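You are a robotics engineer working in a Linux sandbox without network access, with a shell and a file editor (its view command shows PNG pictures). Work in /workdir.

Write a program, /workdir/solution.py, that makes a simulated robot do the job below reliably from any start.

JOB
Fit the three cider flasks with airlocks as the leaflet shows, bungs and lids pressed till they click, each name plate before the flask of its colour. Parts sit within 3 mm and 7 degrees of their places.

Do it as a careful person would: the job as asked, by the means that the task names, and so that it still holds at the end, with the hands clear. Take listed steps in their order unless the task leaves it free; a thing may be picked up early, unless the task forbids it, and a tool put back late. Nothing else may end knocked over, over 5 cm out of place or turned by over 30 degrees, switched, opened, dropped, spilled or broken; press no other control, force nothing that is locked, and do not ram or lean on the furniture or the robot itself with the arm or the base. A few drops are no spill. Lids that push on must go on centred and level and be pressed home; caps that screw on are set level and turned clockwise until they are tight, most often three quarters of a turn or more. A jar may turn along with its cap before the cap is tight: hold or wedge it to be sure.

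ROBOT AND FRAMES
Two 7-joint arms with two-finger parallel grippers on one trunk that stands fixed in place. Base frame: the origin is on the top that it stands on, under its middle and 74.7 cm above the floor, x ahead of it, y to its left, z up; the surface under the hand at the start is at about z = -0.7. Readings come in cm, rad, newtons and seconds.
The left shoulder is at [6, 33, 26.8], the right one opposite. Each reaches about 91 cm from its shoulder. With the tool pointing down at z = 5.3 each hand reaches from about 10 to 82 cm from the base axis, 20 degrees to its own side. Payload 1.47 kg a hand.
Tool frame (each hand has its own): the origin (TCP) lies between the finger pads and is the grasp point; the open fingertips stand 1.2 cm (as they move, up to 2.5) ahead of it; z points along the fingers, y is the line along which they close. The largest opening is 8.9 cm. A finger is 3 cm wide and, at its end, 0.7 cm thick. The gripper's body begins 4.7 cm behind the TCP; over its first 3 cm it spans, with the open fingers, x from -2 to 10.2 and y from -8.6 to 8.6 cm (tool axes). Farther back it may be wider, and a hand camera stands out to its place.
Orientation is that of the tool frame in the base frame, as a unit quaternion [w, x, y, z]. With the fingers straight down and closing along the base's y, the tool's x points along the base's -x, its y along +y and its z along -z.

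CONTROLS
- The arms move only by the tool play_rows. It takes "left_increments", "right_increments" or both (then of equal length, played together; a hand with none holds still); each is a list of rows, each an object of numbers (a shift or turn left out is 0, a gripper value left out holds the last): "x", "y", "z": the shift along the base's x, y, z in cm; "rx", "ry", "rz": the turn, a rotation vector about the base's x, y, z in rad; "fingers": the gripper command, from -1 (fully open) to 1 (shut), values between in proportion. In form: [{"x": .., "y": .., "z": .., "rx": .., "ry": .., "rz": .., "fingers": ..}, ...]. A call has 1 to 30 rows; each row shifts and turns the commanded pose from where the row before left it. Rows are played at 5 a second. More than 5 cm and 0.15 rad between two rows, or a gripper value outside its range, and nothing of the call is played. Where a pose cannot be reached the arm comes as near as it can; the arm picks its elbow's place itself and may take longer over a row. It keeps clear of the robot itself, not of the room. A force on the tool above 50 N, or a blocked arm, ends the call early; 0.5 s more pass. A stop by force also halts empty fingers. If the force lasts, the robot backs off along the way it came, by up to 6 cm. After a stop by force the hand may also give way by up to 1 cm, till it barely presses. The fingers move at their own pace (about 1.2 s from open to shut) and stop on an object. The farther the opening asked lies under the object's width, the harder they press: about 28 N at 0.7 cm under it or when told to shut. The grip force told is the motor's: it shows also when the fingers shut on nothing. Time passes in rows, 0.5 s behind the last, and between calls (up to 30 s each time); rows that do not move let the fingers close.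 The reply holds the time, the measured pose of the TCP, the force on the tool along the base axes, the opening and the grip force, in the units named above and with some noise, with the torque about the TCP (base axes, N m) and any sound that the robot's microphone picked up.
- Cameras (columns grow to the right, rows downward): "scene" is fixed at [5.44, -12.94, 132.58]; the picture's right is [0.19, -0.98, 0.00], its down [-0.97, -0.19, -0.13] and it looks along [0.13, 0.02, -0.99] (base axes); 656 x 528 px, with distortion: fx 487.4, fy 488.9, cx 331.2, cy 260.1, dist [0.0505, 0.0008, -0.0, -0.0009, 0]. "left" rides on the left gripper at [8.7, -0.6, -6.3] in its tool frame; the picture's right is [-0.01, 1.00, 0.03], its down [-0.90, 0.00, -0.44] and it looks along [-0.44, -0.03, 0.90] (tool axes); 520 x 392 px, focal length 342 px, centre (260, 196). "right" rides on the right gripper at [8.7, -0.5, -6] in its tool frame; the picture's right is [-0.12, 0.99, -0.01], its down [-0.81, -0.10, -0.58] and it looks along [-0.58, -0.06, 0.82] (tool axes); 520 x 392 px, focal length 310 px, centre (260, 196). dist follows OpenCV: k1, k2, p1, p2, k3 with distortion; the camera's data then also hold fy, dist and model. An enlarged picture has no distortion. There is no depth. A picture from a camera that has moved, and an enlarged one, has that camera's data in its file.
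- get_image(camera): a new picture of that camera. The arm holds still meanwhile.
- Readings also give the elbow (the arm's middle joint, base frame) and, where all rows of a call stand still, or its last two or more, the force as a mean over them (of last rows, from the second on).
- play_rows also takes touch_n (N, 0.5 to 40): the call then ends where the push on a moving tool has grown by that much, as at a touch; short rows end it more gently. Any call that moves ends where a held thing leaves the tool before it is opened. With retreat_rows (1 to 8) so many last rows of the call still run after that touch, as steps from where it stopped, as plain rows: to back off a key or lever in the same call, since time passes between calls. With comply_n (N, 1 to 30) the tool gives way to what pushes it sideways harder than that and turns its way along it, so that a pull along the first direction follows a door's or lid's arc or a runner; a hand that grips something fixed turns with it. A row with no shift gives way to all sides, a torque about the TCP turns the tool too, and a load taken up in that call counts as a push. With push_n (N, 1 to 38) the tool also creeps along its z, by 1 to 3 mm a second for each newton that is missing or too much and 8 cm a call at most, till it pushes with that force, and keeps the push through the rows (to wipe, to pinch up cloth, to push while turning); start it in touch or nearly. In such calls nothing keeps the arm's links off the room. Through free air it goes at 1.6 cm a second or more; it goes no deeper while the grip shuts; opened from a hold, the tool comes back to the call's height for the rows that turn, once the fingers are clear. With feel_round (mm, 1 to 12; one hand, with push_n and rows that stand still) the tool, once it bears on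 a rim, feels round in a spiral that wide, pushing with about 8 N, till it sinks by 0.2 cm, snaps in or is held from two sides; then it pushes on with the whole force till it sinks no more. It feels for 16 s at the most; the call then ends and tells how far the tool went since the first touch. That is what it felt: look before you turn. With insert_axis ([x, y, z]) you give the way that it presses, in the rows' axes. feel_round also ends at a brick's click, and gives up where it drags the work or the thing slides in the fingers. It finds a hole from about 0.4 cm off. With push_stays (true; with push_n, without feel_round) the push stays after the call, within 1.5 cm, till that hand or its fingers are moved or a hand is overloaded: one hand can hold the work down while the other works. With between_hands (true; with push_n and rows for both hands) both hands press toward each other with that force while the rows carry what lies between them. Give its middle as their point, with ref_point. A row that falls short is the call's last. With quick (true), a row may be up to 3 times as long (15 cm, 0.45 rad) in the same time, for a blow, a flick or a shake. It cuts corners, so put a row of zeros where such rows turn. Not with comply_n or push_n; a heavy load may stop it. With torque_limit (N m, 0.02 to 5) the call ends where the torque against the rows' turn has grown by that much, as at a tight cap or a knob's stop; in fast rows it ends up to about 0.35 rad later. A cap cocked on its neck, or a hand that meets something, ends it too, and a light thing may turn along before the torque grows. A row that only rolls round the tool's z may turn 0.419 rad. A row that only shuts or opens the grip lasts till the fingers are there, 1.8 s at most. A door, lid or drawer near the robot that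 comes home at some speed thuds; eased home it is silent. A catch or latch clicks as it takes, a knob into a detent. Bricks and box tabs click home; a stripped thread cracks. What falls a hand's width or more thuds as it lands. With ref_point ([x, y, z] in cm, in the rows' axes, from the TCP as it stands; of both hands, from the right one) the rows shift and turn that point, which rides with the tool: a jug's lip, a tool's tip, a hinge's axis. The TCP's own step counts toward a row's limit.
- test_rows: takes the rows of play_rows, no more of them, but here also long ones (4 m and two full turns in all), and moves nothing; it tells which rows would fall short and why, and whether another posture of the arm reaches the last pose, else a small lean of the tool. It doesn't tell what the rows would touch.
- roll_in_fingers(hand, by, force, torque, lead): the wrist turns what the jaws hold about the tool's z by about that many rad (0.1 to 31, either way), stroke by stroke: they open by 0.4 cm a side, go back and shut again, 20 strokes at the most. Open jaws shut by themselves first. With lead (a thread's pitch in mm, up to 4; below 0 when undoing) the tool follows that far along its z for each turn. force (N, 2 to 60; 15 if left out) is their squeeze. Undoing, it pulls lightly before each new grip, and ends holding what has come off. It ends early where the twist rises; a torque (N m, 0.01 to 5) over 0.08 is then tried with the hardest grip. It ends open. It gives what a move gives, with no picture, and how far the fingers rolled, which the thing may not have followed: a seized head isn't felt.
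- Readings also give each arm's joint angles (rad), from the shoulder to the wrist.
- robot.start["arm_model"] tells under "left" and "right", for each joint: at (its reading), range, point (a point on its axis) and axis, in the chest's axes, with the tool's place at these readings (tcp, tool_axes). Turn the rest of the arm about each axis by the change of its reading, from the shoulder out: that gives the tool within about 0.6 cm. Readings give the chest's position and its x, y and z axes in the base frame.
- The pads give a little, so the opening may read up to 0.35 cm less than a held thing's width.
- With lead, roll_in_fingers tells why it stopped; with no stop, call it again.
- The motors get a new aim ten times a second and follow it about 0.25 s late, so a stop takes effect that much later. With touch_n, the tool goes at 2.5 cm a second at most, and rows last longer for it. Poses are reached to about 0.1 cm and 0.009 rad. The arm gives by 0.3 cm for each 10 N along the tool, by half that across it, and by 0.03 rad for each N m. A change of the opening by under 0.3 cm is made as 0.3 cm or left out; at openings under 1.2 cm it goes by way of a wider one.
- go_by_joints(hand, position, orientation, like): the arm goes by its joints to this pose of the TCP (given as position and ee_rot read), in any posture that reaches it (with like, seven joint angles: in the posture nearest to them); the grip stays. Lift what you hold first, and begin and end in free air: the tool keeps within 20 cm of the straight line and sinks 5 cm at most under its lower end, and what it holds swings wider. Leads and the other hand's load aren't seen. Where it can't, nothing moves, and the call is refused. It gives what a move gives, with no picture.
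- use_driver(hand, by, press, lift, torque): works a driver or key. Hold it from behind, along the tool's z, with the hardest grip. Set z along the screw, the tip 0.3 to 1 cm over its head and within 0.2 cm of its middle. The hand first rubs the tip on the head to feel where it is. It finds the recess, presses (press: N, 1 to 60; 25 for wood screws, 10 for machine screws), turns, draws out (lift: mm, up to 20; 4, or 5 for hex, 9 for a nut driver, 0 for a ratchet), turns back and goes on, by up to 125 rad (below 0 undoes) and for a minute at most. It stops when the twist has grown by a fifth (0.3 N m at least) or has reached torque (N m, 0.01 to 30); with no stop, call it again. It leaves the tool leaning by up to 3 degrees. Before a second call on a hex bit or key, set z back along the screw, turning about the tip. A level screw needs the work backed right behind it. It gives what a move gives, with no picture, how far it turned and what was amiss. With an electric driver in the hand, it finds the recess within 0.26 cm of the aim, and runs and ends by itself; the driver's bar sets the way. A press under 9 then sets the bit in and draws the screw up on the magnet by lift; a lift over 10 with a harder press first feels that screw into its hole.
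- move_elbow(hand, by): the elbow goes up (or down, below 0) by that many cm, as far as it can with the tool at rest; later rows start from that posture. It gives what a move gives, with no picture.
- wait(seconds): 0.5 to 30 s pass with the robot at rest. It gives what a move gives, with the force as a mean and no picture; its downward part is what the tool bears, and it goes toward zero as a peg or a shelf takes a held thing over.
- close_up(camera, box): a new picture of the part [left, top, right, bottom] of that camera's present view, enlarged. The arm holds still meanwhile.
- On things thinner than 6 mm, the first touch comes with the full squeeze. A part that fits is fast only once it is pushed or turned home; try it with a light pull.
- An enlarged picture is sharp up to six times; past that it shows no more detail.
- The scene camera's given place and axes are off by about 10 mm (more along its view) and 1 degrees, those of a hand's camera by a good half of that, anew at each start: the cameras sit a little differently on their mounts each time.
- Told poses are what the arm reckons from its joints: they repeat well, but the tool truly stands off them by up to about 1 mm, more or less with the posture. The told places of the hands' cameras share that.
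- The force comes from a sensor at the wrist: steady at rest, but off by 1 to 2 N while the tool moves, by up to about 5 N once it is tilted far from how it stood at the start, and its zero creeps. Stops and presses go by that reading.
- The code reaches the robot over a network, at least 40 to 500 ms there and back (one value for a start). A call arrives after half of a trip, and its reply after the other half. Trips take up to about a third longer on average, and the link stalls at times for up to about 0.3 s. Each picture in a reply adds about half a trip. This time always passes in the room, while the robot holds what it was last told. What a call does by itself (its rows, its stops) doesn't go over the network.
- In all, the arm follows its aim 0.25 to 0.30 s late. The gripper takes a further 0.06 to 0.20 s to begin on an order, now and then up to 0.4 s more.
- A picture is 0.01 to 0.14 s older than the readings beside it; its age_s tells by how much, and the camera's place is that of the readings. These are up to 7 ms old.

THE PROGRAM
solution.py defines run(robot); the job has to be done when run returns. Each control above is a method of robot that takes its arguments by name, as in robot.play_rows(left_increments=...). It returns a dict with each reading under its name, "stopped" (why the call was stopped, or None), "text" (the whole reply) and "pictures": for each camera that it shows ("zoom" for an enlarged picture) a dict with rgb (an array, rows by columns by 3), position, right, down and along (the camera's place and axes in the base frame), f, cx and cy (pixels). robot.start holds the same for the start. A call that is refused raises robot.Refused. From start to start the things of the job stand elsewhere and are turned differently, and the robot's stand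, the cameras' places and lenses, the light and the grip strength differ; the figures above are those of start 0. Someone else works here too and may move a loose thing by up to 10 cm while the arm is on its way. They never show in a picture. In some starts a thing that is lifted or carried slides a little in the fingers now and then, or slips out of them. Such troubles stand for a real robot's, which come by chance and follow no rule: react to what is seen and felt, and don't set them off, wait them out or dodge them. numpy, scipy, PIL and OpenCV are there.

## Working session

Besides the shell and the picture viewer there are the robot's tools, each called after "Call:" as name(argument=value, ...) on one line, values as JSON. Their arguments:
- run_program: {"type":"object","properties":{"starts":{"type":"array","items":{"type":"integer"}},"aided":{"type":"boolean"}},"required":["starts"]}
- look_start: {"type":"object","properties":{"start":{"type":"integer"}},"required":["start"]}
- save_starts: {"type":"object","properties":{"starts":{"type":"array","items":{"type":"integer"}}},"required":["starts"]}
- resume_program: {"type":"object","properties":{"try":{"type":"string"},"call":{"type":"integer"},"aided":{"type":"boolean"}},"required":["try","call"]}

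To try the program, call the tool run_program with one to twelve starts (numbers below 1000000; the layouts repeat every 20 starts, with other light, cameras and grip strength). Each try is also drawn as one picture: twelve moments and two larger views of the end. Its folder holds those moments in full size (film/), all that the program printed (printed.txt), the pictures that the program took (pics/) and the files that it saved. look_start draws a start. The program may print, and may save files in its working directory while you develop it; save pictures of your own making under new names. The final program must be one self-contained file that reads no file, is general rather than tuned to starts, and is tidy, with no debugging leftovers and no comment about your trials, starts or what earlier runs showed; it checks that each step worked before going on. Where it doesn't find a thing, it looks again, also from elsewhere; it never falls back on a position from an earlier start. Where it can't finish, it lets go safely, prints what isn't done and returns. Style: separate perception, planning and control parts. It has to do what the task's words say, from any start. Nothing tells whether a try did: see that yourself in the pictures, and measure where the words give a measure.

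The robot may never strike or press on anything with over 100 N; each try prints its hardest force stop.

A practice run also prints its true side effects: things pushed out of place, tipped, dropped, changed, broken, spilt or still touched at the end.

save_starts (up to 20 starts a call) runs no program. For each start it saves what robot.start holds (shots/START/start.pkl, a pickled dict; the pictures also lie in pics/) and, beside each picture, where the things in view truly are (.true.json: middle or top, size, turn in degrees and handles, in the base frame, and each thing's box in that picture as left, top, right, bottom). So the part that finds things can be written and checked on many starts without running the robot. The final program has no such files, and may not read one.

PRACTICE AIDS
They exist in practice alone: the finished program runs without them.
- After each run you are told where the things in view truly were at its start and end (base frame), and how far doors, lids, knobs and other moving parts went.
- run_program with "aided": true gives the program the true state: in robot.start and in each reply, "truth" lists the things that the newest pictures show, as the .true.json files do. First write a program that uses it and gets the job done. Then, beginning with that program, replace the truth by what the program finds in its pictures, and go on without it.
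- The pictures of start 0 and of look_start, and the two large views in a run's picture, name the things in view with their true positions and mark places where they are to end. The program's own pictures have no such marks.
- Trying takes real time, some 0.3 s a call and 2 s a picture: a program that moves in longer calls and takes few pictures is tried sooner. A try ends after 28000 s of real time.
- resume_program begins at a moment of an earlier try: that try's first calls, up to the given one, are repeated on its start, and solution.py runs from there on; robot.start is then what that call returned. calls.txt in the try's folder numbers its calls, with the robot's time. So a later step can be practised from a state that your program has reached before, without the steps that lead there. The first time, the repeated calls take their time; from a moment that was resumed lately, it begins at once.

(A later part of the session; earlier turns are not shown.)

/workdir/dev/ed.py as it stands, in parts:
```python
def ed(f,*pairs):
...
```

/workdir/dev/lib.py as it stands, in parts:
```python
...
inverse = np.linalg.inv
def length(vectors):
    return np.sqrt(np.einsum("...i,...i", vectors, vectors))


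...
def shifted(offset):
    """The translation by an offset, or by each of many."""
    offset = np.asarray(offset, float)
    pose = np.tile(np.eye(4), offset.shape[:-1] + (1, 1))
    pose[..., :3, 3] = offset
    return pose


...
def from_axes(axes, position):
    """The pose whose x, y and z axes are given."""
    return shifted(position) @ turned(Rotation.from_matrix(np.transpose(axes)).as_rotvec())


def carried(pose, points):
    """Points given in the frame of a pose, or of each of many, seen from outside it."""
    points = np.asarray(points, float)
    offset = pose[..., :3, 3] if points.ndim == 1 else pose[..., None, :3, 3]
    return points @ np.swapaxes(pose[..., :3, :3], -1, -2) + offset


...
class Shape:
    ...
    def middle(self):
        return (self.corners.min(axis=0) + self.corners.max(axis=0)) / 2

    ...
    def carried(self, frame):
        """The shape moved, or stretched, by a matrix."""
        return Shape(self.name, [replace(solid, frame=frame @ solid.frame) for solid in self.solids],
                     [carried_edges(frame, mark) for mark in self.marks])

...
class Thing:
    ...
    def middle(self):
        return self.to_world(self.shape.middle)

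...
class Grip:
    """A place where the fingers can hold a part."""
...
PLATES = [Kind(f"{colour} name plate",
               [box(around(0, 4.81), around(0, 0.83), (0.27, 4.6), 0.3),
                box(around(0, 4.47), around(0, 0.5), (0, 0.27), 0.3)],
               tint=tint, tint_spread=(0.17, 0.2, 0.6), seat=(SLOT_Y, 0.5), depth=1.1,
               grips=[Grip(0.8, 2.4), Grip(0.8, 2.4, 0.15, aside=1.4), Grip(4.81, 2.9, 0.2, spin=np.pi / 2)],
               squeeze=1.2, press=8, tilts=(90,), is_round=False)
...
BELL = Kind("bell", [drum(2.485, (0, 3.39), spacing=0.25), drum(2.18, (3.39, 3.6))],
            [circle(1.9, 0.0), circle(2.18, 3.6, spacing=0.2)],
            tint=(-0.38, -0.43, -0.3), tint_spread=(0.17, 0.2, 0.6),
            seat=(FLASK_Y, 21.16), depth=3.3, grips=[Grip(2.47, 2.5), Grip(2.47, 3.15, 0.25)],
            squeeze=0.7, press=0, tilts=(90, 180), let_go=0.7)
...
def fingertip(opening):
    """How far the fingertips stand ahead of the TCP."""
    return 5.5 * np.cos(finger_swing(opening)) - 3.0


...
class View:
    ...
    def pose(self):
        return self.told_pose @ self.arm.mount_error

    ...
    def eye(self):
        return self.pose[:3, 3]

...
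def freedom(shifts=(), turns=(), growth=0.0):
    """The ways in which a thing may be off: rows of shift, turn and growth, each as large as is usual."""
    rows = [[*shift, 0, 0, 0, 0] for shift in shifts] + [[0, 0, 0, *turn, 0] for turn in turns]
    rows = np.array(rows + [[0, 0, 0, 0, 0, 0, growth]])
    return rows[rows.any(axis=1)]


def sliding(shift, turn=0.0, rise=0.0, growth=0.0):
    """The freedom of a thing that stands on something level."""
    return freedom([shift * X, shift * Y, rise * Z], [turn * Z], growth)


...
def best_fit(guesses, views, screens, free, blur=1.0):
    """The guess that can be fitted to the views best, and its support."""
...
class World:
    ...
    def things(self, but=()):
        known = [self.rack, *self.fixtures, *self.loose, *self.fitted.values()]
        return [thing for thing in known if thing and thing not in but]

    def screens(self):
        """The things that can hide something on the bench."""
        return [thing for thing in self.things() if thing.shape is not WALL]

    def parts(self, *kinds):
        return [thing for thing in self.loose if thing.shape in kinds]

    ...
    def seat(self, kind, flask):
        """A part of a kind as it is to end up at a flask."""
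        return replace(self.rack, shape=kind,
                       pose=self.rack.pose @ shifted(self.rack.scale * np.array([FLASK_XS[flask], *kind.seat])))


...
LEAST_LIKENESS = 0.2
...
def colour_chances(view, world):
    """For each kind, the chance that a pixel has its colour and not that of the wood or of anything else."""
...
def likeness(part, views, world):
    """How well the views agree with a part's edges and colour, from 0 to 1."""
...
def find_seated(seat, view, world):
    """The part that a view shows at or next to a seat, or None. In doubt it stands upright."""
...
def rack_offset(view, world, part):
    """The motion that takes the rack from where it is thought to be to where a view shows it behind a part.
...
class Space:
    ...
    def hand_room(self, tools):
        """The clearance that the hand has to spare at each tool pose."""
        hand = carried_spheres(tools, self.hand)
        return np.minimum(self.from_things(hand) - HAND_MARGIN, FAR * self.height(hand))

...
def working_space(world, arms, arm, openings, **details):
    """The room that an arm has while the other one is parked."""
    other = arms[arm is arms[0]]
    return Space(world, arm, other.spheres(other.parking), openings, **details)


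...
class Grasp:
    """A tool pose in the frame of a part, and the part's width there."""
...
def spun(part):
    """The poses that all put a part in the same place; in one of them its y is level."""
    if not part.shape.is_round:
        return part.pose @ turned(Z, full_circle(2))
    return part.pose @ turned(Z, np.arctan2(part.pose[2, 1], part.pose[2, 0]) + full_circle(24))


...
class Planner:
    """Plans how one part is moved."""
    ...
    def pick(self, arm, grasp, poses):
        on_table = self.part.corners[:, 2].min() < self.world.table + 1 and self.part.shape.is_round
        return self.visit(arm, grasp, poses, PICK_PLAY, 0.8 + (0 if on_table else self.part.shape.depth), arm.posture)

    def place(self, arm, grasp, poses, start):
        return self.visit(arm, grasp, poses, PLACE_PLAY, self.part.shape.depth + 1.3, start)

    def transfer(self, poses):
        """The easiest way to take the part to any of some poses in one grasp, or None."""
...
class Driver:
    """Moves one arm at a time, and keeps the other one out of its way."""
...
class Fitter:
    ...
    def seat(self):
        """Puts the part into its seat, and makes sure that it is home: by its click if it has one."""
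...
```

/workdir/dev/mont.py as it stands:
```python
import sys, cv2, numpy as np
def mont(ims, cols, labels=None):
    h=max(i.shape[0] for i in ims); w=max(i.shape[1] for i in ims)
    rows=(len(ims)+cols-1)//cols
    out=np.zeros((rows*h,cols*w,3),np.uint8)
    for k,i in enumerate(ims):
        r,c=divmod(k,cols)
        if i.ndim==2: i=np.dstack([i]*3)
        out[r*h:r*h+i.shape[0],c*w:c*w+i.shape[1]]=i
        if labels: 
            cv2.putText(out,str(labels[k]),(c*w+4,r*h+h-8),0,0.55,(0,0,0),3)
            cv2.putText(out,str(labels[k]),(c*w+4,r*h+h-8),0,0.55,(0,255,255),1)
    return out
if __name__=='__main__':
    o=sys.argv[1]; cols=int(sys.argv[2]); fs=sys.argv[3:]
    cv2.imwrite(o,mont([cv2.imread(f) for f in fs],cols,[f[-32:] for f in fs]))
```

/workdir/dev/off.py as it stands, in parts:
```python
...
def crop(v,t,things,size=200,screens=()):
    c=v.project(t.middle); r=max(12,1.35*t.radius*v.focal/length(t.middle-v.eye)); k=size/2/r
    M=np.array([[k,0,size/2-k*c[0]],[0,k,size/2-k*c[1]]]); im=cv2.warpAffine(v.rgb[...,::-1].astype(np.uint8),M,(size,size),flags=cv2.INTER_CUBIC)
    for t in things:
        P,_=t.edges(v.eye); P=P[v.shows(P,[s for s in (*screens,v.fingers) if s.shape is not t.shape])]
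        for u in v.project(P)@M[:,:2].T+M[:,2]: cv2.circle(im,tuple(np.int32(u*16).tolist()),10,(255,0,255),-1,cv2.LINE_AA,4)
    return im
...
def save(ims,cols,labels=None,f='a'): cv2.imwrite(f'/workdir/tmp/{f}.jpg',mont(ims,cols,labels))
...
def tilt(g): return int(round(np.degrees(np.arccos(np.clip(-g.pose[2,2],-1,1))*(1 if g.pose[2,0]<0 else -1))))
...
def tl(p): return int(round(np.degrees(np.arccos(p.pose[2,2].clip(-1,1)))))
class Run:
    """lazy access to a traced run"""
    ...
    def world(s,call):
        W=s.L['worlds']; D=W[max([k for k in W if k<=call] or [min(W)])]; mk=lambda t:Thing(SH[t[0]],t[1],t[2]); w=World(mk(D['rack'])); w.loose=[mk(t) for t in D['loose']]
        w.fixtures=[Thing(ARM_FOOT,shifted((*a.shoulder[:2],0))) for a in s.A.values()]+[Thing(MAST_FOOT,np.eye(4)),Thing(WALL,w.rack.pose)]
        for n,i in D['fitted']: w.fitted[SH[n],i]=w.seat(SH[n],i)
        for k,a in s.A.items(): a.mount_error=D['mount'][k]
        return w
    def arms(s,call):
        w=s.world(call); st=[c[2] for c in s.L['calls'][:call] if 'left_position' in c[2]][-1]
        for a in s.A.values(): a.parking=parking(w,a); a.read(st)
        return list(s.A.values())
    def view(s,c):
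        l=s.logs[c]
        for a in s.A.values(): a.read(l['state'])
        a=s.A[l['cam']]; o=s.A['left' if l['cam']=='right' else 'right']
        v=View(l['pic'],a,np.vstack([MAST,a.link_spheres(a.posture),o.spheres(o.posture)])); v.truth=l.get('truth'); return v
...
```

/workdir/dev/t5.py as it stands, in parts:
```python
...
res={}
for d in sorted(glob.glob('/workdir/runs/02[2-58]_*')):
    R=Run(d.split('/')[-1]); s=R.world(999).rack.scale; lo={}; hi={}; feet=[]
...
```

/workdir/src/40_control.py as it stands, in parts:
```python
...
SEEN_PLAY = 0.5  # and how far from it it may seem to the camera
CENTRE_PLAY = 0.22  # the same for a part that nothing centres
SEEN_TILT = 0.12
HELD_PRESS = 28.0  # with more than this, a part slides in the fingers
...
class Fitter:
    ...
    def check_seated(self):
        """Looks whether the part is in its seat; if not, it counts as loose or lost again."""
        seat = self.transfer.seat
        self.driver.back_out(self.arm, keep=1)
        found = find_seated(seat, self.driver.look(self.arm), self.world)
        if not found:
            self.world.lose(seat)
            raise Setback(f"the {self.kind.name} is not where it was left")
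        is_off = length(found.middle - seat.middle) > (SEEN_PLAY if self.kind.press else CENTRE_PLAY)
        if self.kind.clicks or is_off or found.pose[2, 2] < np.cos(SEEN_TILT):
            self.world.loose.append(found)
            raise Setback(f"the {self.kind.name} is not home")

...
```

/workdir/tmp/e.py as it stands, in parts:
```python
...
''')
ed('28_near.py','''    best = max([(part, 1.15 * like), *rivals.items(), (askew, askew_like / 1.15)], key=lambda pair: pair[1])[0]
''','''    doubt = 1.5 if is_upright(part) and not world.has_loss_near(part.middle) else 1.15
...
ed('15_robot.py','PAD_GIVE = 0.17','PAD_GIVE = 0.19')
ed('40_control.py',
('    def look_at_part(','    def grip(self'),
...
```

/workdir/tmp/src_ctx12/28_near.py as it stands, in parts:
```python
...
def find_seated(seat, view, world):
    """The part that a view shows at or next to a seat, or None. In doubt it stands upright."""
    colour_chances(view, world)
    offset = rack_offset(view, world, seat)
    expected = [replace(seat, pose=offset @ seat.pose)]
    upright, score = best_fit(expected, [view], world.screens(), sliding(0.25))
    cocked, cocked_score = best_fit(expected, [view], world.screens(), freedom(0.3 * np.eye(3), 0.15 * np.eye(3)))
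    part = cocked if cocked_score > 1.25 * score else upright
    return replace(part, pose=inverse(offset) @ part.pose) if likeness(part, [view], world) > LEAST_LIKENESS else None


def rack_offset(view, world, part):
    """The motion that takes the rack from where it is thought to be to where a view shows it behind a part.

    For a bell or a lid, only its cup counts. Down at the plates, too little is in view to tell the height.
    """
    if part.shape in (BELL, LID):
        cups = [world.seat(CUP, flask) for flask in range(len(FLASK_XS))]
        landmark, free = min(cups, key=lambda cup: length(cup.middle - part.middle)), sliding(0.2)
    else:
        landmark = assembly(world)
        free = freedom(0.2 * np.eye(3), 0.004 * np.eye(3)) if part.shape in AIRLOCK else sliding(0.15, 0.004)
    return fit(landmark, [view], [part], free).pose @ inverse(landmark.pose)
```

```bash
cd /workdir/dev; cat > seated_test.py <<'E'
"""find_seated on all logged looks at a seated bell"""
from off import *
ims=[];lab=[];E=[]
for d in sorted(glob.glob('/workdir/runs/02[2-58]_*')+glob.glob('/workdir/runs/03[39]_*')+glob.glob('/workdir/runs/04[1-9]_*')):
    try: R=Run(d.split('/')[-1])
    except Exception: continue
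    for m in re.finditer(r'^ *(\d+) +\d+ find_seated',R.txt,re.M):
        c=int(m[1]); kind=re.findall(r'======== \w+ (.*?)@',R.txt[:m.start()])[-1]
        if kind!='bell' or c not in R.logs: continue
        w=R.world(c); v=R.view(c)
        if not v.truth: continue
        i=min(range(3),key=lambda i:length(w.seat(BELL,i).middle-carried(v.tool,(0,0,13)))); seat=w.seat(BELL,i)
        w.loose=[t for t in w.loose if t.middle[2]<15]
        T={t['name'].split()[-1]:t for t in v.truth if length((t['centre']-seat.middle)[:2])<2 and t['centre'][2]>12}
        if 'bell' not in T or 'cup' not in T: continue
        true=np.subtract(T['bell']['centre'],T['cup']['centre'])[:2]
        colour_chances(v,w); offset=rack_offset(v,w,seat); ex=[replace(seat,pose=offset@seat.pose)]
        up,s=best_fit(ex,[v],w.screens(),sliding(0.25)); co,cs=best_fit(ex,[v],w.screens(),freedom(0.3*np.eye(3),0.15*np.eye(3)))
        f=find_seated(seat,v,w); e=(f.middle-seat.middle)[:2]; E.append(e-true)
        print(d[-3:],c,'true',true,'got',e,'%.2f'%length(e),tl(f),'| up %.2f co %.2f'%(s,cs),co.middle-ex[0].middle,tl(co),'*'*int(length(e-true)/.1))
        if cs>1.2*s or length(e-true)>.15: ims+=[crop(v,replace(up,scale=up.scale*1.2),[up],260),crop(v,replace(up,scale=up.scale*1.2),[co],260)]; lab+=[d[-3:],c]
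print(np.std(E,0)); save(ims[:20],4,lab[:20])
E
timeout 550 python seated_test.py
```

```text
102 378 true [-0.1  0. ] got [-0.09 -0.01] 0.09 0 | up 0.55 co 0.60 [-0.22  0.07  0.45] 1 
102 402 true [-0.2  0. ] got [-0.12  0.02] 0.12 0 | up 0.54 co 0.59 [-0.36  0.08  0.45] 1 
102 426 true [0.  0.1] got [-0.06 -0.  ] 0.06 0 | up 0.54 co 0.58 [-0.1   0.12  0.4 ] 1 *
103 506 true [0.1 0.1] got [-0.03  0.11] 0.11 0 | up 0.62 co 0.67 [0.1  0.09 0.2 ] 1 *
103 530 true [-0.1  0.1] got [-0.16  0.04] 0.16 0 | up 0.53 co 0.60 [-0.08  0.06  0.27] 2 
103 554 true [0. 0.] got [0.02 0.05] 0.05 0 | up 0.56 co 0.63 [0.09 0.02 0.26] 2 
115 518 true [-0.1  0.1] got [-0.05  0.13] 0.14 0 | up 0.55 co 0.60 [-0.06  0.05  0.22] 1 
115 542 true [-0.1  0.1] got [-0.06  0.11] 0.13 0 | up 0.55 co 0.60 [-0.02  0.1   0.18] 2 
115 566 true [0. 0.] got [-0.04  0.06] 0.07 0 | up 0.55 co 0.61 [-0.11 -0.02  0.23] 2 
101 299 true [0. 0.] got [0.01 0.03] 0.03 0 | up 0.56 co 0.60 [-0.1   0.01  0.24] 2 
101 323 true [-0.1  0.1] got [-0.05  0.08] 0.10 0 | up 0.54 co 0.60 [-0.14 -0.    0.31] 1 
101 364 true [0.1 0. ] got [0.05 0.06] 0.07 0 | up 0.56 co 0.63 [ 0.19 -0.02  0.49] 2 
110 336 true [ 0.  -0.1] got [-0.02 -0.02] 0.02 0 | up 0.50 co 0.60 [ 0.01 -0.05  0.48] 2 
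110 361 true [-0.1  0. ] got [-0.1   0.01] 0.10 0 | up 0.51 co 0.53 [-0.   -0.06  0.35] 4 
110 386 true [-0.1  0. ] got [-0.09 -0.05] 0.10 0 | up 0.52 co 0.52 [-0.09  0.1   0.31] 9 
112 536 true [-0.1  0. ] got [-0.16 -0.08] 0.18 0 | up 0.54 co 0.59 [-0.03 -0.02  0.35] 1 *
112 560 true [0. 0.] got [-0.07  0.03] 0.07 0 | up 0.53 co 0.60 [0.08 0.01 0.41] 2 
104 314 true [-0.1  0. ] got [-0.1   0.02] 0.10 0 | up 0.56 co 0.61 [-0.06  0.01  0.19] 2 
104 338 true [-0.1 -0.1] got [-0.06 -0.09] 0.11 0 | up 0.53 co 0.57 [ 0.05 -0.    0.34] 1 
104 367 true [ 0.1 -0.1] got [0.09 0.04] 0.09 0 | up 0.54 co 0.60 [ 0.02 -0.17  0.44] 2 *
106 292 true [0. 0.] got [0.02 0.02] 0.03 0 | up 0.55 co 0.60 [-0.19  0.13  0.44] 2 
106 316 true [0. 0.] got [ 0.02 -0.  ] 0.02 0 | up 0.52 co 0.55 [-0.1   0.1   0.48] 5 
107 312 true [0. 0.] got [-0.1   0.02] 0.11 0 | up 0.52 co 0.62 [ 0.07 -0.05  0.42] 1 *
107 336 true [0.  0.2] got [0.04 0.24] 0.24 0 | up 0.51 co 0.57 [-0.03 -0.01  0.32] 2 
107 360 true [0.  0.1] got [0.03 0.12] 0.13 0 | up 0.58 co 0.61 [-0.09  0.01  0.34] 1 
108 424 true [-0.2  0.1] got [-0.2  -0.04] 0.21 0 | up 0.51 co 0.62 [-0.03  0.15  0.42] 3 *
108 448 true [-0.1 -0.1] got [-0.14 -0.08] 0.16 0 | up 0.54 co 0.56 [-0.14 -0.01  0.35] 4 
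108 472 true [-0.1  0. ] got [-0.09 -0.02] 0.09 0 | up 0.55 co 0.59 [0.02 0.09 0.32] 1 
109 290 true [-0.2  0. ] got [-0.19 -0.06] 0.20 0 | up 0.57 co 0.59 [-0.1  -0.02  0.23] 1 
109 316 true [0. 0.] got [-0.02 -0.01] 0.02 0 | up 0.52 co 0.58 [0.14 0.02 0.37] 1 
109 342 true [-0.1  0. ] got [-0.16  0.04] 0.17 0 | up 0.51 co 0.55 [-0.44 -0.01  0.42] 20 
111 396 true [-0.1  0. ] got [-0.08  0.02] 0.08 0 | up 0.50 co 0.55 [0.19 0.2  0.46] 10 
111 422 true [0. 0.] got [ 0.   -0.03] 0.03 0 | up 0.55 co 0.58 [0.13 0.04 0.35] 2 
111 446 true [0.  0.1] got [-0.04  0.07] 0.08 0 | up 0.54 co 0.58 [0.04 0.02 0.32] 0 
113 345 true [0.  0.1] got [0.01 0.13] 0.13 0 | up 0.55 co 0.60 [0.1  0.07 0.27] 5 
113 369 true [-0.2  0.1] got [-0.13  0.1 ] 0.17 0 | up 0.55 co 0.64 [-0.09  0.03  0.21] 1 
113 393 true [0.1 0.1] got [0.04 0.14] 0.15 0 | up 0.54 co 0.61 [0.06 0.03 0.31] 2 
114 314 true [0. 0.] got [ 0.01 -0.01] 0.01 0 | up 0.53 co 0.60 [0.07 0.12 0.36] 2 
114 390 true [0.1 0. ] got [0.05 0.03] 0.05 0 | up 0.55 co 0.64 [ 0.27 -0.01  0.49] 1 
117 351 true [0.1 0. ] got [ 0.07 -0.03] 0.08 0 | up 0.55 co 0.58 [0.09 0.15 0.31] 2 
117 377 true [0.1 0. ] got [0.08 0.  ] 0.08 0 | up 0.53 co 0.57 [0.16 0.18 0.36] 2 
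117 401 true [0.2 0. ] got [ 0.08 -0.01] 0.08 0 | up 0.55 co 0.61 [0.19 0.01 0.29] 1 *
118 309 true [0. 0.] got [-0.04 -0.06] 0.07 0 | up 0.58 co 0.66 [ 0.08 -0.01  0.34] 1 
118 333 true [0.  0.1] got [0.04 0.07] 0.08 0 | up 0.53 co 0.61 [0.16 0.16 0.36] 1 
118 357 true [0.1 0.1] got [0.05 0.06] 0.08 0 | up 0.55 co 0.62 [0.2  0.05 0.36] 1 
119 370 true [0. 0.] got [0.   0.06] 0.06 0 | up 0.53 co 0.57 [ 0.04 -0.05  0.43] 0 
119 394 true [-0.1  0. ] got [-0.03  0.04] 0.05 0 | up 0.50 co 0.56 [-0.01 -0.05  0.43] 1 
119 420 true [-0.1  0. ] got [-0.23  0.11] 0.26 0 | up 0.44 co 0.52 [-0.07 -0.03  0.31] 4 *
119 444 true [0.  0.1] got [-0.03  0.01] 0.03 0 | up 0.50 co 0.52 [-0.05  0.11  0.31] 0 
120 348 true [-0.1 -0.1] got [-0.1   0.05] 0.11 0 | up 0.52 co 0.58 [-0.16 -0.12  0.36] 2 *
120 378 true [ 0.1 -0.1] got [-0.01 -0.07] 0.07 0 | up 0.49 co 0.56 [-0.04  0.2   0.5 ] 20 *
120 402 true [ 0.  -0.1] got [ 0.03 -0.02] 0.04 0 | up 0.57 co 0.61 [-0.03 -0.1   0.27] 1 
122 371 true [0. 0.] got [-0.01 -0.04] 0.04 0 | up 0.56 co 0.58 [-0.13  0.    0.31] 1 
122 399 true [-0.1  0. ] got [-0.03 -0.06] 0.07 0 | up 0.57 co 0.60 [-0.18 -0.03  0.26] 0 
122 442 true [ 0.2 -0.1] got [ 0.09 -0.03] 0.10 0 | up 0.51 co 0.57 [ 0.22 -0.05  0.59] 20 *
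128 340 true [0.2 0.1] got [0.07 0.06] 0.09 0 | up 0.49 co 0.58 [ 0.15 -0.06  0.63] 1 *
128 367 true [0. 0.] got [-0.05 -0.03] 0.06 0 | up 0.53 co 0.58 [0.02 0.13 0.43] 1 
128 390 true [0. 0.] got [-0.08 -0.01] 0.08 0 | up 0.48 co 0.57 [0.04 0.15 0.45] 1 
125 306 true [0.1 0. ] got [-0.03 -0.  ] 0.03 0 | up 0.47 co 0.54 [0.31 0.   0.43] 2 *
125 332 true [-0.1  0.1] got [-0.15 -0.05] 0.16 0 | up 0.42 co 0.51 [0.02 0.08 0.38] 3 *
125 378 true [-0.2 -0.1] got [ 0.07 -0.24] 0.25 1 | up 0.45 co 0.56 [ 0.07 -0.24  0.53] 1 ***
125 422 true [0. 0.] got [-0.04  0.01] 0.04 0 | up 0.44 co 0.51 [-0.03  0.13  0.57] 1 
[0.06 0.06]
```

View /workdir/tmp/a.jpg

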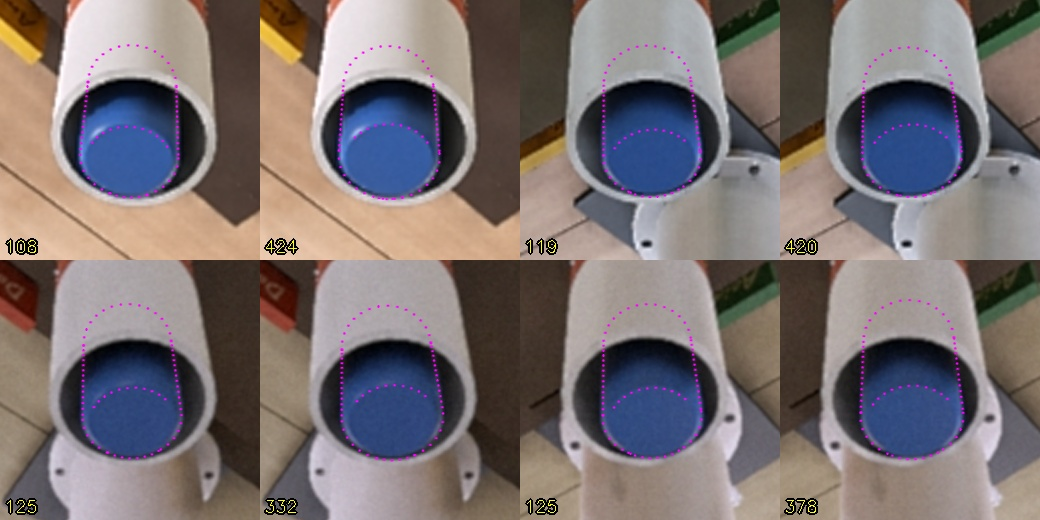

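```bash
cd /workdir/dev; python - <<'E'
from ed import ed
ed('28_near.py',
('''    """The part that a view shows at or next to a seat''','def rack_offset'),
'''    """The part that a view shows at or next to a seat, or None. In doubt it stands upright."""
    colour_chances(view, world)
    offset = rack_offset(view, world, seat)
    expected = [replace(seat, pose=offset @ seat.pose)]
    part, score = best_fit(expected, [view], world.screens(), sliding(0.25))
    if seat.shape is not BELL:  # of which too little is in view to tell its height or tilt
        cocked, cocked_score = best_fit(expected, [view], world.screens(), freedom(0.3 * np.eye(3), 0.15 * np.eye(3)))
        part = cocked if cocked_score > 1.25 * score else part
    if likeness(part, [view], world) > LEAST_LIKENESS:
        return replace(part, pose=inverse(offset) @ part.pose)
    return None


''')
ed('40_control.py',
'''CENTRE_PLAY = 0.22  # the same for a part that nothing centres
''','''CENTRE_PLAYS = (0.18, 0.25)  # the same for a part that nothing centres: at first, and once it has been set anew
''',
'''        is_off = length(found.middle - seat.middle) > (SEEN_PLAY if self.kind.press else CENTRE_PLAY)
''','''        is_set_anew = bool(length(self.transfer.part.middle - seat.middle) < 1)
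        is_off = length(found.middle - seat.middle) > (SEEN_PLAY if self.kind.press else CENTRE_PLAYS[is_set_anew])
''')
E
python build.py; cat > t8.py <<'E'
from off import *
R=Run('041_start125'); w=R.world(115); arms=R.arms(115); K=PLATES[1]; seat=w.seat(K,1); part=w.parts(K)[0]
for aside,low in ((0,2.4),(1.4,2.4),(2.2,2.4),(2.8,2.4),(3.4,2.0)):
  K.grips=[Grip(.8,low,0,aside=aside)]
  for off in (1.2,1.6,2.0,2.5,3,4,5):
    st=replace(seat,pose=seat.pose@shifted((-off,0,1.3)))
    T=Planner(w,arms,part).transfer(spun(st))
    if T:
        pad=carried(T.grasp.pose,[(x,0,fingertip(.8)) for x in (-1.55,1.55)])
        print(aside,off,T.pick.arm.side,tilt(T.grasp),pad[:,[0,2]].ravel(),T.place.goal_posture,flush=True); break
E
timeout 550 python t8.py
```

```text
2460 lines
1.4 4 right 38 [ 0.8   4.36 -1.66  2.47] [ 0.7  -0.4   0.51  2.96  0.    1.17 -0.32]
```

```bash
cd /workdir/dev; cat > t8.py <<'E'
from off import *
R=Run('041_start125'); w=R.world(115); arms=R.arms(115); K=PLATES[1]; seat=w.seat(K,1); part=w.parts(K)[0]
if len(sys.argv)>1: w.fitted={}
print(arms[1].lowest,arms[1].highest)
for t in w.things(): print(t.shape.name,carried(inverse(seat.pose),t.middle),end='; ')
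print()
P=Planner(w,arms,part)
for tilt_ in (-75,-60,-45,-30,-15,15,30,45,60,75):
  for spin in (0,):
    # tool leaning to the left (-x); sign = camera side
    lean=np.radians(abs(tilt_)); d=np.array([np.sin(lean),0,-np.cos(lean)])
    corner=np.array([-2.48,0,4.74]); side=np.array([np.cos(lean),0,np.sin(lean)])
    tip=corner+1.4*d-(1.55-1.0)*side*(abs(tilt_)<40)
    xa=side*np.sign(tilt_); g=from_axes([xa,np.cross(d,xa),d],tip-fingertip(.83)*d); G=Grasp(g,.83,0)
    out=[]
    for a in arms:
        sp=working_space(w,arms,a,(.83,1.5),ignore=[part]); h=v=None
        for off in np.arange(0,6,.25):
            pose=seat.pose@shifted((-off,0,1.2))
            if h is None and sp.hand_room((pose@g)[None])[0]>0: h=off
            if h is not None and P.place(a,G,pose[None],a.posture): v=off; break
        out.append((a.side,h,v))
    print(tilt_,out,flush=True)
E
timeout 250 python t8.py; timeout 250 python t8.py 1 | tail -10
```

```text
[-3.05 -2.02 -3.05 -0.05 -3.05 -1.66 -3.05] [3.05 2.06 3.05 3.16 3.05 3.11 3.05]
rack [0.   7.2  8.61]; foot of an arm [-62.01 -16.91   8.1 ]; foot of an arm [ 3.35 -7.78  8.1 ]; foot of the mast [-28.09 -21.17   5.3 ]; wall [  0.   106.6   49.48]; leaflet [-40.21  45.09  13.17]; cup [-7.26 29.89  3.55]; cup [-28.38  13.61   3.55]; bell [-42.11  -6.65   1.35]; bung [-41.81  21.08   1.06]; bell [18.2  18.74  1.35]; bell [55.97 -3.29  1.35]; bung [-29.19  30.52   1.06]; bung [12.26 22.18  1.06]; lid [-20.27  21.63   0.78]; lid [-34.23  21.47   0.78]; cup [-30.68  -8.23   3.55]; lid [20.61 29.17  0.78]; slotted block [36.55  8.62  0.11]; airlock rest [-33.58   6.02   0.92]; yellow name plate [28.83 12.28  2.46]; red name plate [-12.89   0.     2.37]; green name plate [12.89  0.    2.37]; 
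-75 [('left', None, None), ('right', None, None)]
-60 [('left', None, None), ('right', None, None)]
-45 [('left', None, None), ('right', None, None)]
-30 [('left', np.float64(2.25), None), ('right', np.float64(2.25), None)]
-15 [('left', np.float64(2.25), np.float64(4.5)), ('right', np.float64(2.25), None)]
15 [('left', None, None), ('right', None, None)]
30 [('left', None, None), ('right', None, None)]
45 [('left', None, None), ('right', None, None)]
60 [('left', None, None), ('right', None, None)]
75 [('left', None, None), ('right', None, None)]
-75 [('left', None, None), ('right', None, None)]
-60 [('left', None, None), ('right', None, None)]
-45 [('left', None, None), ('right', None, None)]
-30 [('left', np.float64(2.25), None), ('right', np.float64(2.25), None)]
-15 [('left', np.float64(2.25), np.float64(4.5)), ('right', np.float64(2.25), None)]
15 [('left', None, None), ('right', None, None)]
30 [('left', None, None), ('right', None, None)]
45 [('left', None, None), ('right', None, None)]
60 [('left', None, None), ('right', None, None)]
75 [('left', None, None), ('right', None, None)]
```

```bash
cd /workdir
sed -n 1,135p src/20_perception.py; echo ...; sed -n '/^def best_change/,/^def settle/p;/^def model_blur/,/^def fit/p;/^def support/,/^def calibrate/p' src/20_perception.py; sed -n '/^def mean_of_views/,$p' src/25_finding.py
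```

```text
# ======================================================================================
# Perception: pictures, and fitting the edges of a model to them
# ======================================================================================

EDGE_CONTRAST = 0.08  # the relative change of colour at which an edge counts half
EDGE_NOISE = 1.5  # px
MODEL_ERROR = 0.06


def ramp(values, zero, one):
    return np.clip((values - zero) / (one - zero), 0, 1)


def sampled(image, pixels):
    """An image's values at a two-dimensional array of pixel positions."""
    return cv2.remap(image, pixels.astype(np.float32), None, cv2.INTER_LINEAR, borderMode=cv2.BORDER_REPLICATE)


def tints_of(rgb):
    """Redness, yellowness and brightness on a logarithmic scale, along the last axis."""
    red, green, blue = np.moveaxis(np.log(rgb + np.float32(8)), -1, 0)
    return np.stack([red - green, green - blue, (red + green + blue) / 3], axis=-1)


class View:
    """A picture from a hand's camera, with the robot as it stood at that moment."""

    def __init__(self, picture, arm, robot_spheres):
        self.rgb = np.asarray(picture["rgb"], np.float32)
        self.size = self.rgb.shape[1::-1]
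        self.focal, self.centre = picture["f"], np.array([picture["cx"], picture["cy"]]) - 0.5
        self.arm, self.told_pose = arm, camera_pose(picture)
        self.tool = self.told_pose @ inverse(arm.mount)
        self.fingers = Thing(finger_shape(arm.opening), self.tool)
        self.robot_distance = np.full(self.rgb.shape[:2], np.inf, np.float32)
        self.chances = {}  # by kind of part, how likely each pixel is to show one
        distances = length(robot_spheres[:, :3] - self.eye) - robot_spheres[:, 3]
        for index in np.argsort(-distances):
            *centre, radius = robot_spheres[index]
            self.paint(self.robot_distance, centre + (radius + 1.4) * BALL, distances[index])

    @property
    def pose(self):
        return self.told_pose @ self.arm.mount_error

    @property
    def eye(self):
        return self.pose[:3, 3]

    @property
    def rays(self):
        pixels = np.stack(np.meshgrid(*map(np.arange, self.size)), axis=-1)
        return (pixels - self.centre) / self.focal @ self.pose[:3, :2].T + self.pose[:3, 2]

    def zoom(self, thing):
        """How many pixels a centimetre of a thing spans."""
        return self.focal / length(thing.middle - self.eye)

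    def project(self, points):
        pose = self.pose
        local = (points - pose[:3, 3]) @ pose[:3, :3]
        return self.centre + self.focal * local[..., :2] / np.maximum(local[..., 2:], 0.5)

    def paint(self, image, corners, value):
        if ((corners - self.eye) @ self.pose[:3, 2]).max() > 2:
            cv2.fillConvexPoly(image, cv2.convexHull(np.int32(self.project(corners) * 8)), value, shift=3)

    def silhouette(self, things, grown=0):
        mask = np.zeros(self.rgb.shape[:2], np.uint8)
        for thing in things:
            for solid in thing.shape.solids:
                self.paint(mask, thing.to_world(solid.corners), 1)
        return cv2.dilate(mask, np.ones((2 * grown + 1,) * 2, np.uint8)) > 0

    def uncovered(self, things):
        """The pixels that show neither the robot nor any of the things."""
        return np.isinf(self.robot_distance) & ~self.silhouette([self.fingers], 6) & ~self.silhouette(things, 2)

    def shows(self, points, screens=()):
        """Whether each point is in the picture, and behind neither an arm nor one of the screens."""
        eye, pixels = self.eye, self.project(points)
        shown = np.all((pixels > 3) & (pixels < np.subtract(self.size, 4)), axis=1)
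        columns, rows = pixels[shown].round().astype(int).T
        shown[shown] = self.robot_distance[rows, columns] > length(points[shown] - eye)
        rays = unit(points - eye)
        for screen in screens:
            near = shown & (length(np.cross(rays, screen.middle - eye)) < screen.radius + 0.2)
            if near.any():
                shown[near] = ~screen.hides(eye, points[near], 0.1)
        return shown

    @property
    def tints(self):
        return tints_of(cv2.GaussianBlur(self.rgb, (0, 0), 0.8))

    def seen_from_above(self, image, frame, cells, pitch):
        """An image of this view laid out on a grid in the xy plane of a frame; rows run along y."""
        lens = np.array([[self.focal, 0, self.centre[0]], [0, self.focal, self.centre[1]], [0, 0, 1]])
        to_pixels = lens @ (inverse(self.pose) @ frame)[:3, [0, 1, 3]] * (pitch, pitch, 1)
        return cv2.warpPerspective(np.float32(image), to_pixels, cells, flags=cv2.INTER_LINEAR | cv2.WARP_INVERSE_MAP)


BALL = unit(np.array([step for step in itertools.product((-1, 0, 1), repeat=3) if any(step)], float))


def freedom(shifts=(), turns=(), growth=0.0):
    """The ways in which a thing may be off: rows of shift, turn and growth, each as large as is usual."""
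    rows = [[*shift, 0, 0, 0, 0] for shift in shifts] + [[0, 0, 0, *turn, 0] for turn in turns]
    rows = np.array(rows + [[0, 0, 0, 0, 0, 0, growth]])
    return rows[rows.any(axis=1)]


def sliding(shift, turn=0.0, rise=0.0, growth=0.0):
    """The freedom of a thing that stands on something level."""
    return freedom([shift * X, shift * Y, rise * Z], [turn * Z], growth)


def varied(thing, change):
    middle = thing.middle
    pose = shifted(middle + change[:3]) @ turned(change[3:6]) @ shifted(-middle) @ thing.pose
    return replace(thing, pose=pose, scale=thing.scale * np.exp(change[6]))


class Trace:
    """The edges of a thing that a view shows, and the picture's edges across each of them."""

    def __init__(self, thing, view, screens, reach):
        points, tangents = thing.edges(view.eye, 4 / view.zoom(thing))
        screens = [screen for screen in (*screens, view.fingers) if screen.shape is not thing.shape
                   or length(screen.middle - thing.middle) > 0.5 * thing.radius]
        shown = view.shows(points, screens)
        self.share_shown = shown.sum() / max(len(shown), 1)
        points, tangents = points[shown], tangents[shown]
        pixels = view.project(points)
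        along = unit(view.project(points + 0.01 * tangents) - pixels)
...
def best_change(thing, views, screens, free, finest):
    """The change of a thing that puts most of its edges on edges of the pictures."""
    zoom = max(view.zoom(thing) for view in views)
    sway = zoom * (length(free[:, :3]) + 0.6 * thing.radius * length(free[:, 3:])).max()
    reach = int(np.clip(3 * sway, 5, 90))
    traces = [Trace(thing, view, screens, reach) for view in views]
    strengths = np.vstack([trace.strengths for trace in traces])
    if len(strengths) < 8:
        return np.zeros(7)
    rates = np.float32(np.vstack([trace.thing_rates for trace in traces]) @ free.T)
    stride = 1 + len(rates) // 300
    strengths, rates = np.pad(strengths[::stride], ((0, 0), (1, 1))), rates[::stride]
    chance, count = np.random.default_rng(0), 20 * len(free) ** 2
    guesses, spread = np.zeros((1, len(free))), 1.3
    for _ in range(5):
        fresh = np.resize(guesses, (count, len(free))) + spread * chance.normal(size=(count, len(free)))
        guesses, spread = np.vstack([guesses, fresh]), spread * 0.5
        width = max(finest, 0.4 * sway * spread)
        evidence = cv2.dilate(strengths, np.ones((1, 2 * int(0.7 * width) + 1), np.uint8))
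        evidence = cv2.GaussianBlur(evidence, (2 * int(2 * width) + 1, 1), 0.7 * width)
        evidence[:, [0, -1]] = 0
        columns = np.clip(np.float32(guesses) @ rates.T + reach + 1.5, 0, 2 * reach + 2).astype(np.int32)
        scores = evidence[np.arange(len(rates)), columns].mean(axis=1) * (1 - 0.01 * length(guesses) ** 2)
        guesses = guesses[np.argsort(-scores)[:count // 16]]
    return guesses[0] @ free


def settle(thing, views, screens, free, widths=(2.5, 1.5, 1.2)):
def model_blur(thing, views):
    """How many pixels the edges may be off because the model is not exact."""
    return max([1.0] + [view.zoom(thing) * MODEL_ERROR for view in views])


def fit(thing, views, screens, free, blur=1.0):
def support(thing, views, screens, blur=1.0):
    """How well the pictures show the thing's edges where it is thought to be, from 0 to 1."""
    width = 1.2 * blur * model_blur(thing, views)
    merits = np.concatenate([Trace(thing, view, screens, int(3 * width)).matches(width)[1] for view in views])
    return merits.sum() / (len(merits) + 10)


def best_fit(guesses, views, screens, free, blur=1.0):
    """The guess that can be fitted to the views best, and its support."""
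    def rated(things):
        return max(((thing, support(thing, views, screens, blur)) for thing in things), key=lambda pair: pair[1])

    best, _ = rated([fit(guess, views, screens, free, blur) for guess in guesses])
    return rated([best, fit(best, views, screens, 0.5 * free, blur)])


def share_shown(thing, views, screens):
    """How many whole sights of a thing the views add up to."""
    return sum(Trace(thing, view, screens, 1).share_shown for view in views)


def calibrate(landmark, views, screens, rise=0.4):
def mean_of_views(layers, weights):
    """A weighted mean that fades where no view has any weight."""
    return sum(layer * weight for layer, weight in zip(layers, weights)) / (sum(weights) + np.float32(1))


def peaks_of(scores, count, apart):
    """Rows and columns of the highest cells that have no higher one near them."""
    tops = np.argwhere((scores >= cv2.dilate(scores, np.ones((apart, apart), np.uint8))) & (scores > 0))
    return tops[np.argsort(-scores[tuple(tops.T)])[:count]]


def edge_map(views, masks, height):
    """The edges that the views agree on at a height, as the cosine and sine of twice their direction."""
    frame, fine, layers, weights = shifted(MAP_CORNER + (-0.25, -0.25, height)), tuple(2 * MAP_SIZE), [], []
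    for view, mask in zip(views, masks):
        plan = view.seen_from_above(cv2.GaussianBlur(view.rgb, (0, 0), 1.0), frame, fine, 0.5)
        dx, dy = (cv2.Sobel(plan, -1, *order) / (4 * length(plan) + 160)[..., None] for order in ((1, 0), (0, 1)))
        doubled = np.stack([(dy * dy - dx * dx).sum(axis=2), -2 * (dx * dy).sum(axis=2)], axis=-1)
        doubled /= (length(doubled) + (2 * EDGE_CONTRAST) ** 2)[..., None]
        weight = cv2.erode(view.seen_from_above(mask, frame, fine, 0.5), np.ones((5, 5), np.uint8))
        layers.append(cv2.resize(doubled, tuple(MAP_SIZE), interpolation=cv2.INTER_AREA))
        weights.append(cv2.resize(weight, tuple(MAP_SIZE), interpolation=cv2.INTER_AREA)[..., None])
    edges = mean_of_views(layers, weights)
    return cv2.GaussianBlur(edges, (0, 0), 0.9) - cv2.GaussianBlur(edges, (0, 0), 3.0)


def outline_matches(model, views, masks, headings=full_circle(72), count=80):
    """Copies of a thing that stands at the origin, put where its level edges agree best with the views."""
    points, tangents = model.edges(model.middle + (0, -20, 300))
    level = np.abs(tangents[:, 2]) < 0.1
    edges = np.hstack([points, tangents])[level]
    tiers = np.round(edges[:, 2] / 1.2)
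    maps = {tier: edge_map(views, masks, edges[tiers == tier, 2].mean()) for tier in np.unique(tiers)}
    half, spins, scores = int(length(points[:, :2]).max()) + 2, turned(Z, headings), []
    for spin in spins:
        x, y, _, dx, dy, _ = carried_edges(spin, edges).T
        cells = np.round([y, x]).astype(int) + half
        scores.append(np.zeros(MAP_SIZE[::-1], np.float32))
        for (tier, agreed), (channel, wanted) in itertools.product(maps.items(), enumerate([dx * dx - dy * dy, 2 * dx * dy])):
            kernel = np.zeros((2 * half + 1,) * 2, np.float32)
            np.add.at(kernel, tuple(cells), wanted * (tiers == tier))
            scores[-1] += cv2.filter2D(agreed[..., channel], -1, kernel, borderType=cv2.BORDER_CONSTANT)
    best_spins = np.argmax(scores, axis=0)
    return [replace(model, pose=shifted(MAP_CORNER + (column, row, 0)) @ spins[best_spins[row, column]] @ model.pose)
            for row, column in peaks_of(np.max(scores, axis=0), count, 7)]


def find_rack(views, arms, screens):
    """The rack, with the cameras calibrated on it, or None. Its bench is the top that the arms stand on."""
    for arm in arms:
        arm.mount_error = np.eye(4)
    feet = np.array([arm.shoulder * (1, 1, 0) for arm in arms])
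    masks = [view.uncovered(screens) for view in views]
    guesses = [guess for guess in outline_matches(resting(RACK, 1.0, np.eye(4), -0.5), views, masks)
               if Thing(BENCH, guess.pose).distance(feet).max() < 1.5]
    if not guesses:
        return None
    rack, _ = best_fit(guesses[:8], views, screens, sliding(1.2, 0.05, 0.3, 0.04), 2.5)
    rack = calibrate(rack, views, screens)
    return rack if support(rack, views, screens) > 0.5 and share_shown(rack, views, screens) > 0.8 else None


def match_plates(views, world):
    """For each flask, the name plate that has the colour of its band; None if the views leave doubt."""
    rack, normals, tints = world.rack, level_direction(full_circle(36)), []
    for x in FLASK_XS:
        band = rack.to_world((FLASK_WIDTH / 2 + 0.15) * normals + (x, FLASK_Y, LABEL_HEIGHT))
        colours = []
        for view in views:
            facing = np.sum(unit(view.eye - band) @ rack.pose[:3, :3] * normals, axis=1)
            shown = view.shows(band, [*world.screens(), view.fingers]) & (facing > 0.25)
            colours += list(sampled(view.rgb, view.project(band)[None])[0, shown])
        if len(colours) < 5:
            return None
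        tints.append(np.median(tints_of(np.array(colours)), axis=0)[:2])
    misfits = {plates: np.sum(np.subtract(tints, [plate.tint[:2] for plate in plates]) ** 2)
               for plates in itertools.permutations(PLATES)}
    best, second, *_ = sorted(misfits, key=misfits.get)
    return best if misfits[second] - misfits[best] > 0.2 else None


def least_seen(views, world, wanted, tried, hints):
    """A list with the middle of a large part of the bench that the views show less often than wanted, if any.

    Places near the hints come first.
    """
    grid = world.bench_grid(2.0) + Z
    cells = grid.reshape(-1, 3)
    sights = sum(view.shows(cells, [*world.screens(), view.fingers]) * ramp(length(cells - view.eye), 110, 75)
                 for view in views)
    need = ramp(sights + np.zeros(len(cells)), wanted, 0) ** 2
    need *= np.min([thing.distance(cells) - 1.5 for thing in world.things()]
                   + [length(cells - spot) - 8 for spot in tried], axis=0) > 0
    scores = need * cv2.GaussianBlur(need.reshape(grid.shape[:2]), (0, 0), 6).ravel()
    scores *= (scores > 0.04 / wanted) * (1 + sum(10 * ramp(length(cells - hint), 45, 10) for hint in hints))
    return [cells[scores.argmax()]] if scores.any() else []


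def is_upright(part):
    return part.pose[2, 2] > 0.8


def turned_over(part, turn):
    """A part turned about its middle, by a rotation given in its own frame."""
    middle = part.scale * part.shape.middle
    return replace(part, pose=part.pose @ shifted(middle) @ turn @ shifted(-middle))


def resting(shape, scale, attitude, floor, spot=(0, 0)):
    """A thing that lies in an attitude on a floor of some height, with its middle over a spot."""
    thing = Thing(shape, attitude, scale)
    x, y = spot[:2] - thing.middle[:2]
    return replace(thing, pose=shifted((x, y, floor - thing.corners[:, 2].min())) @ attitude)
```

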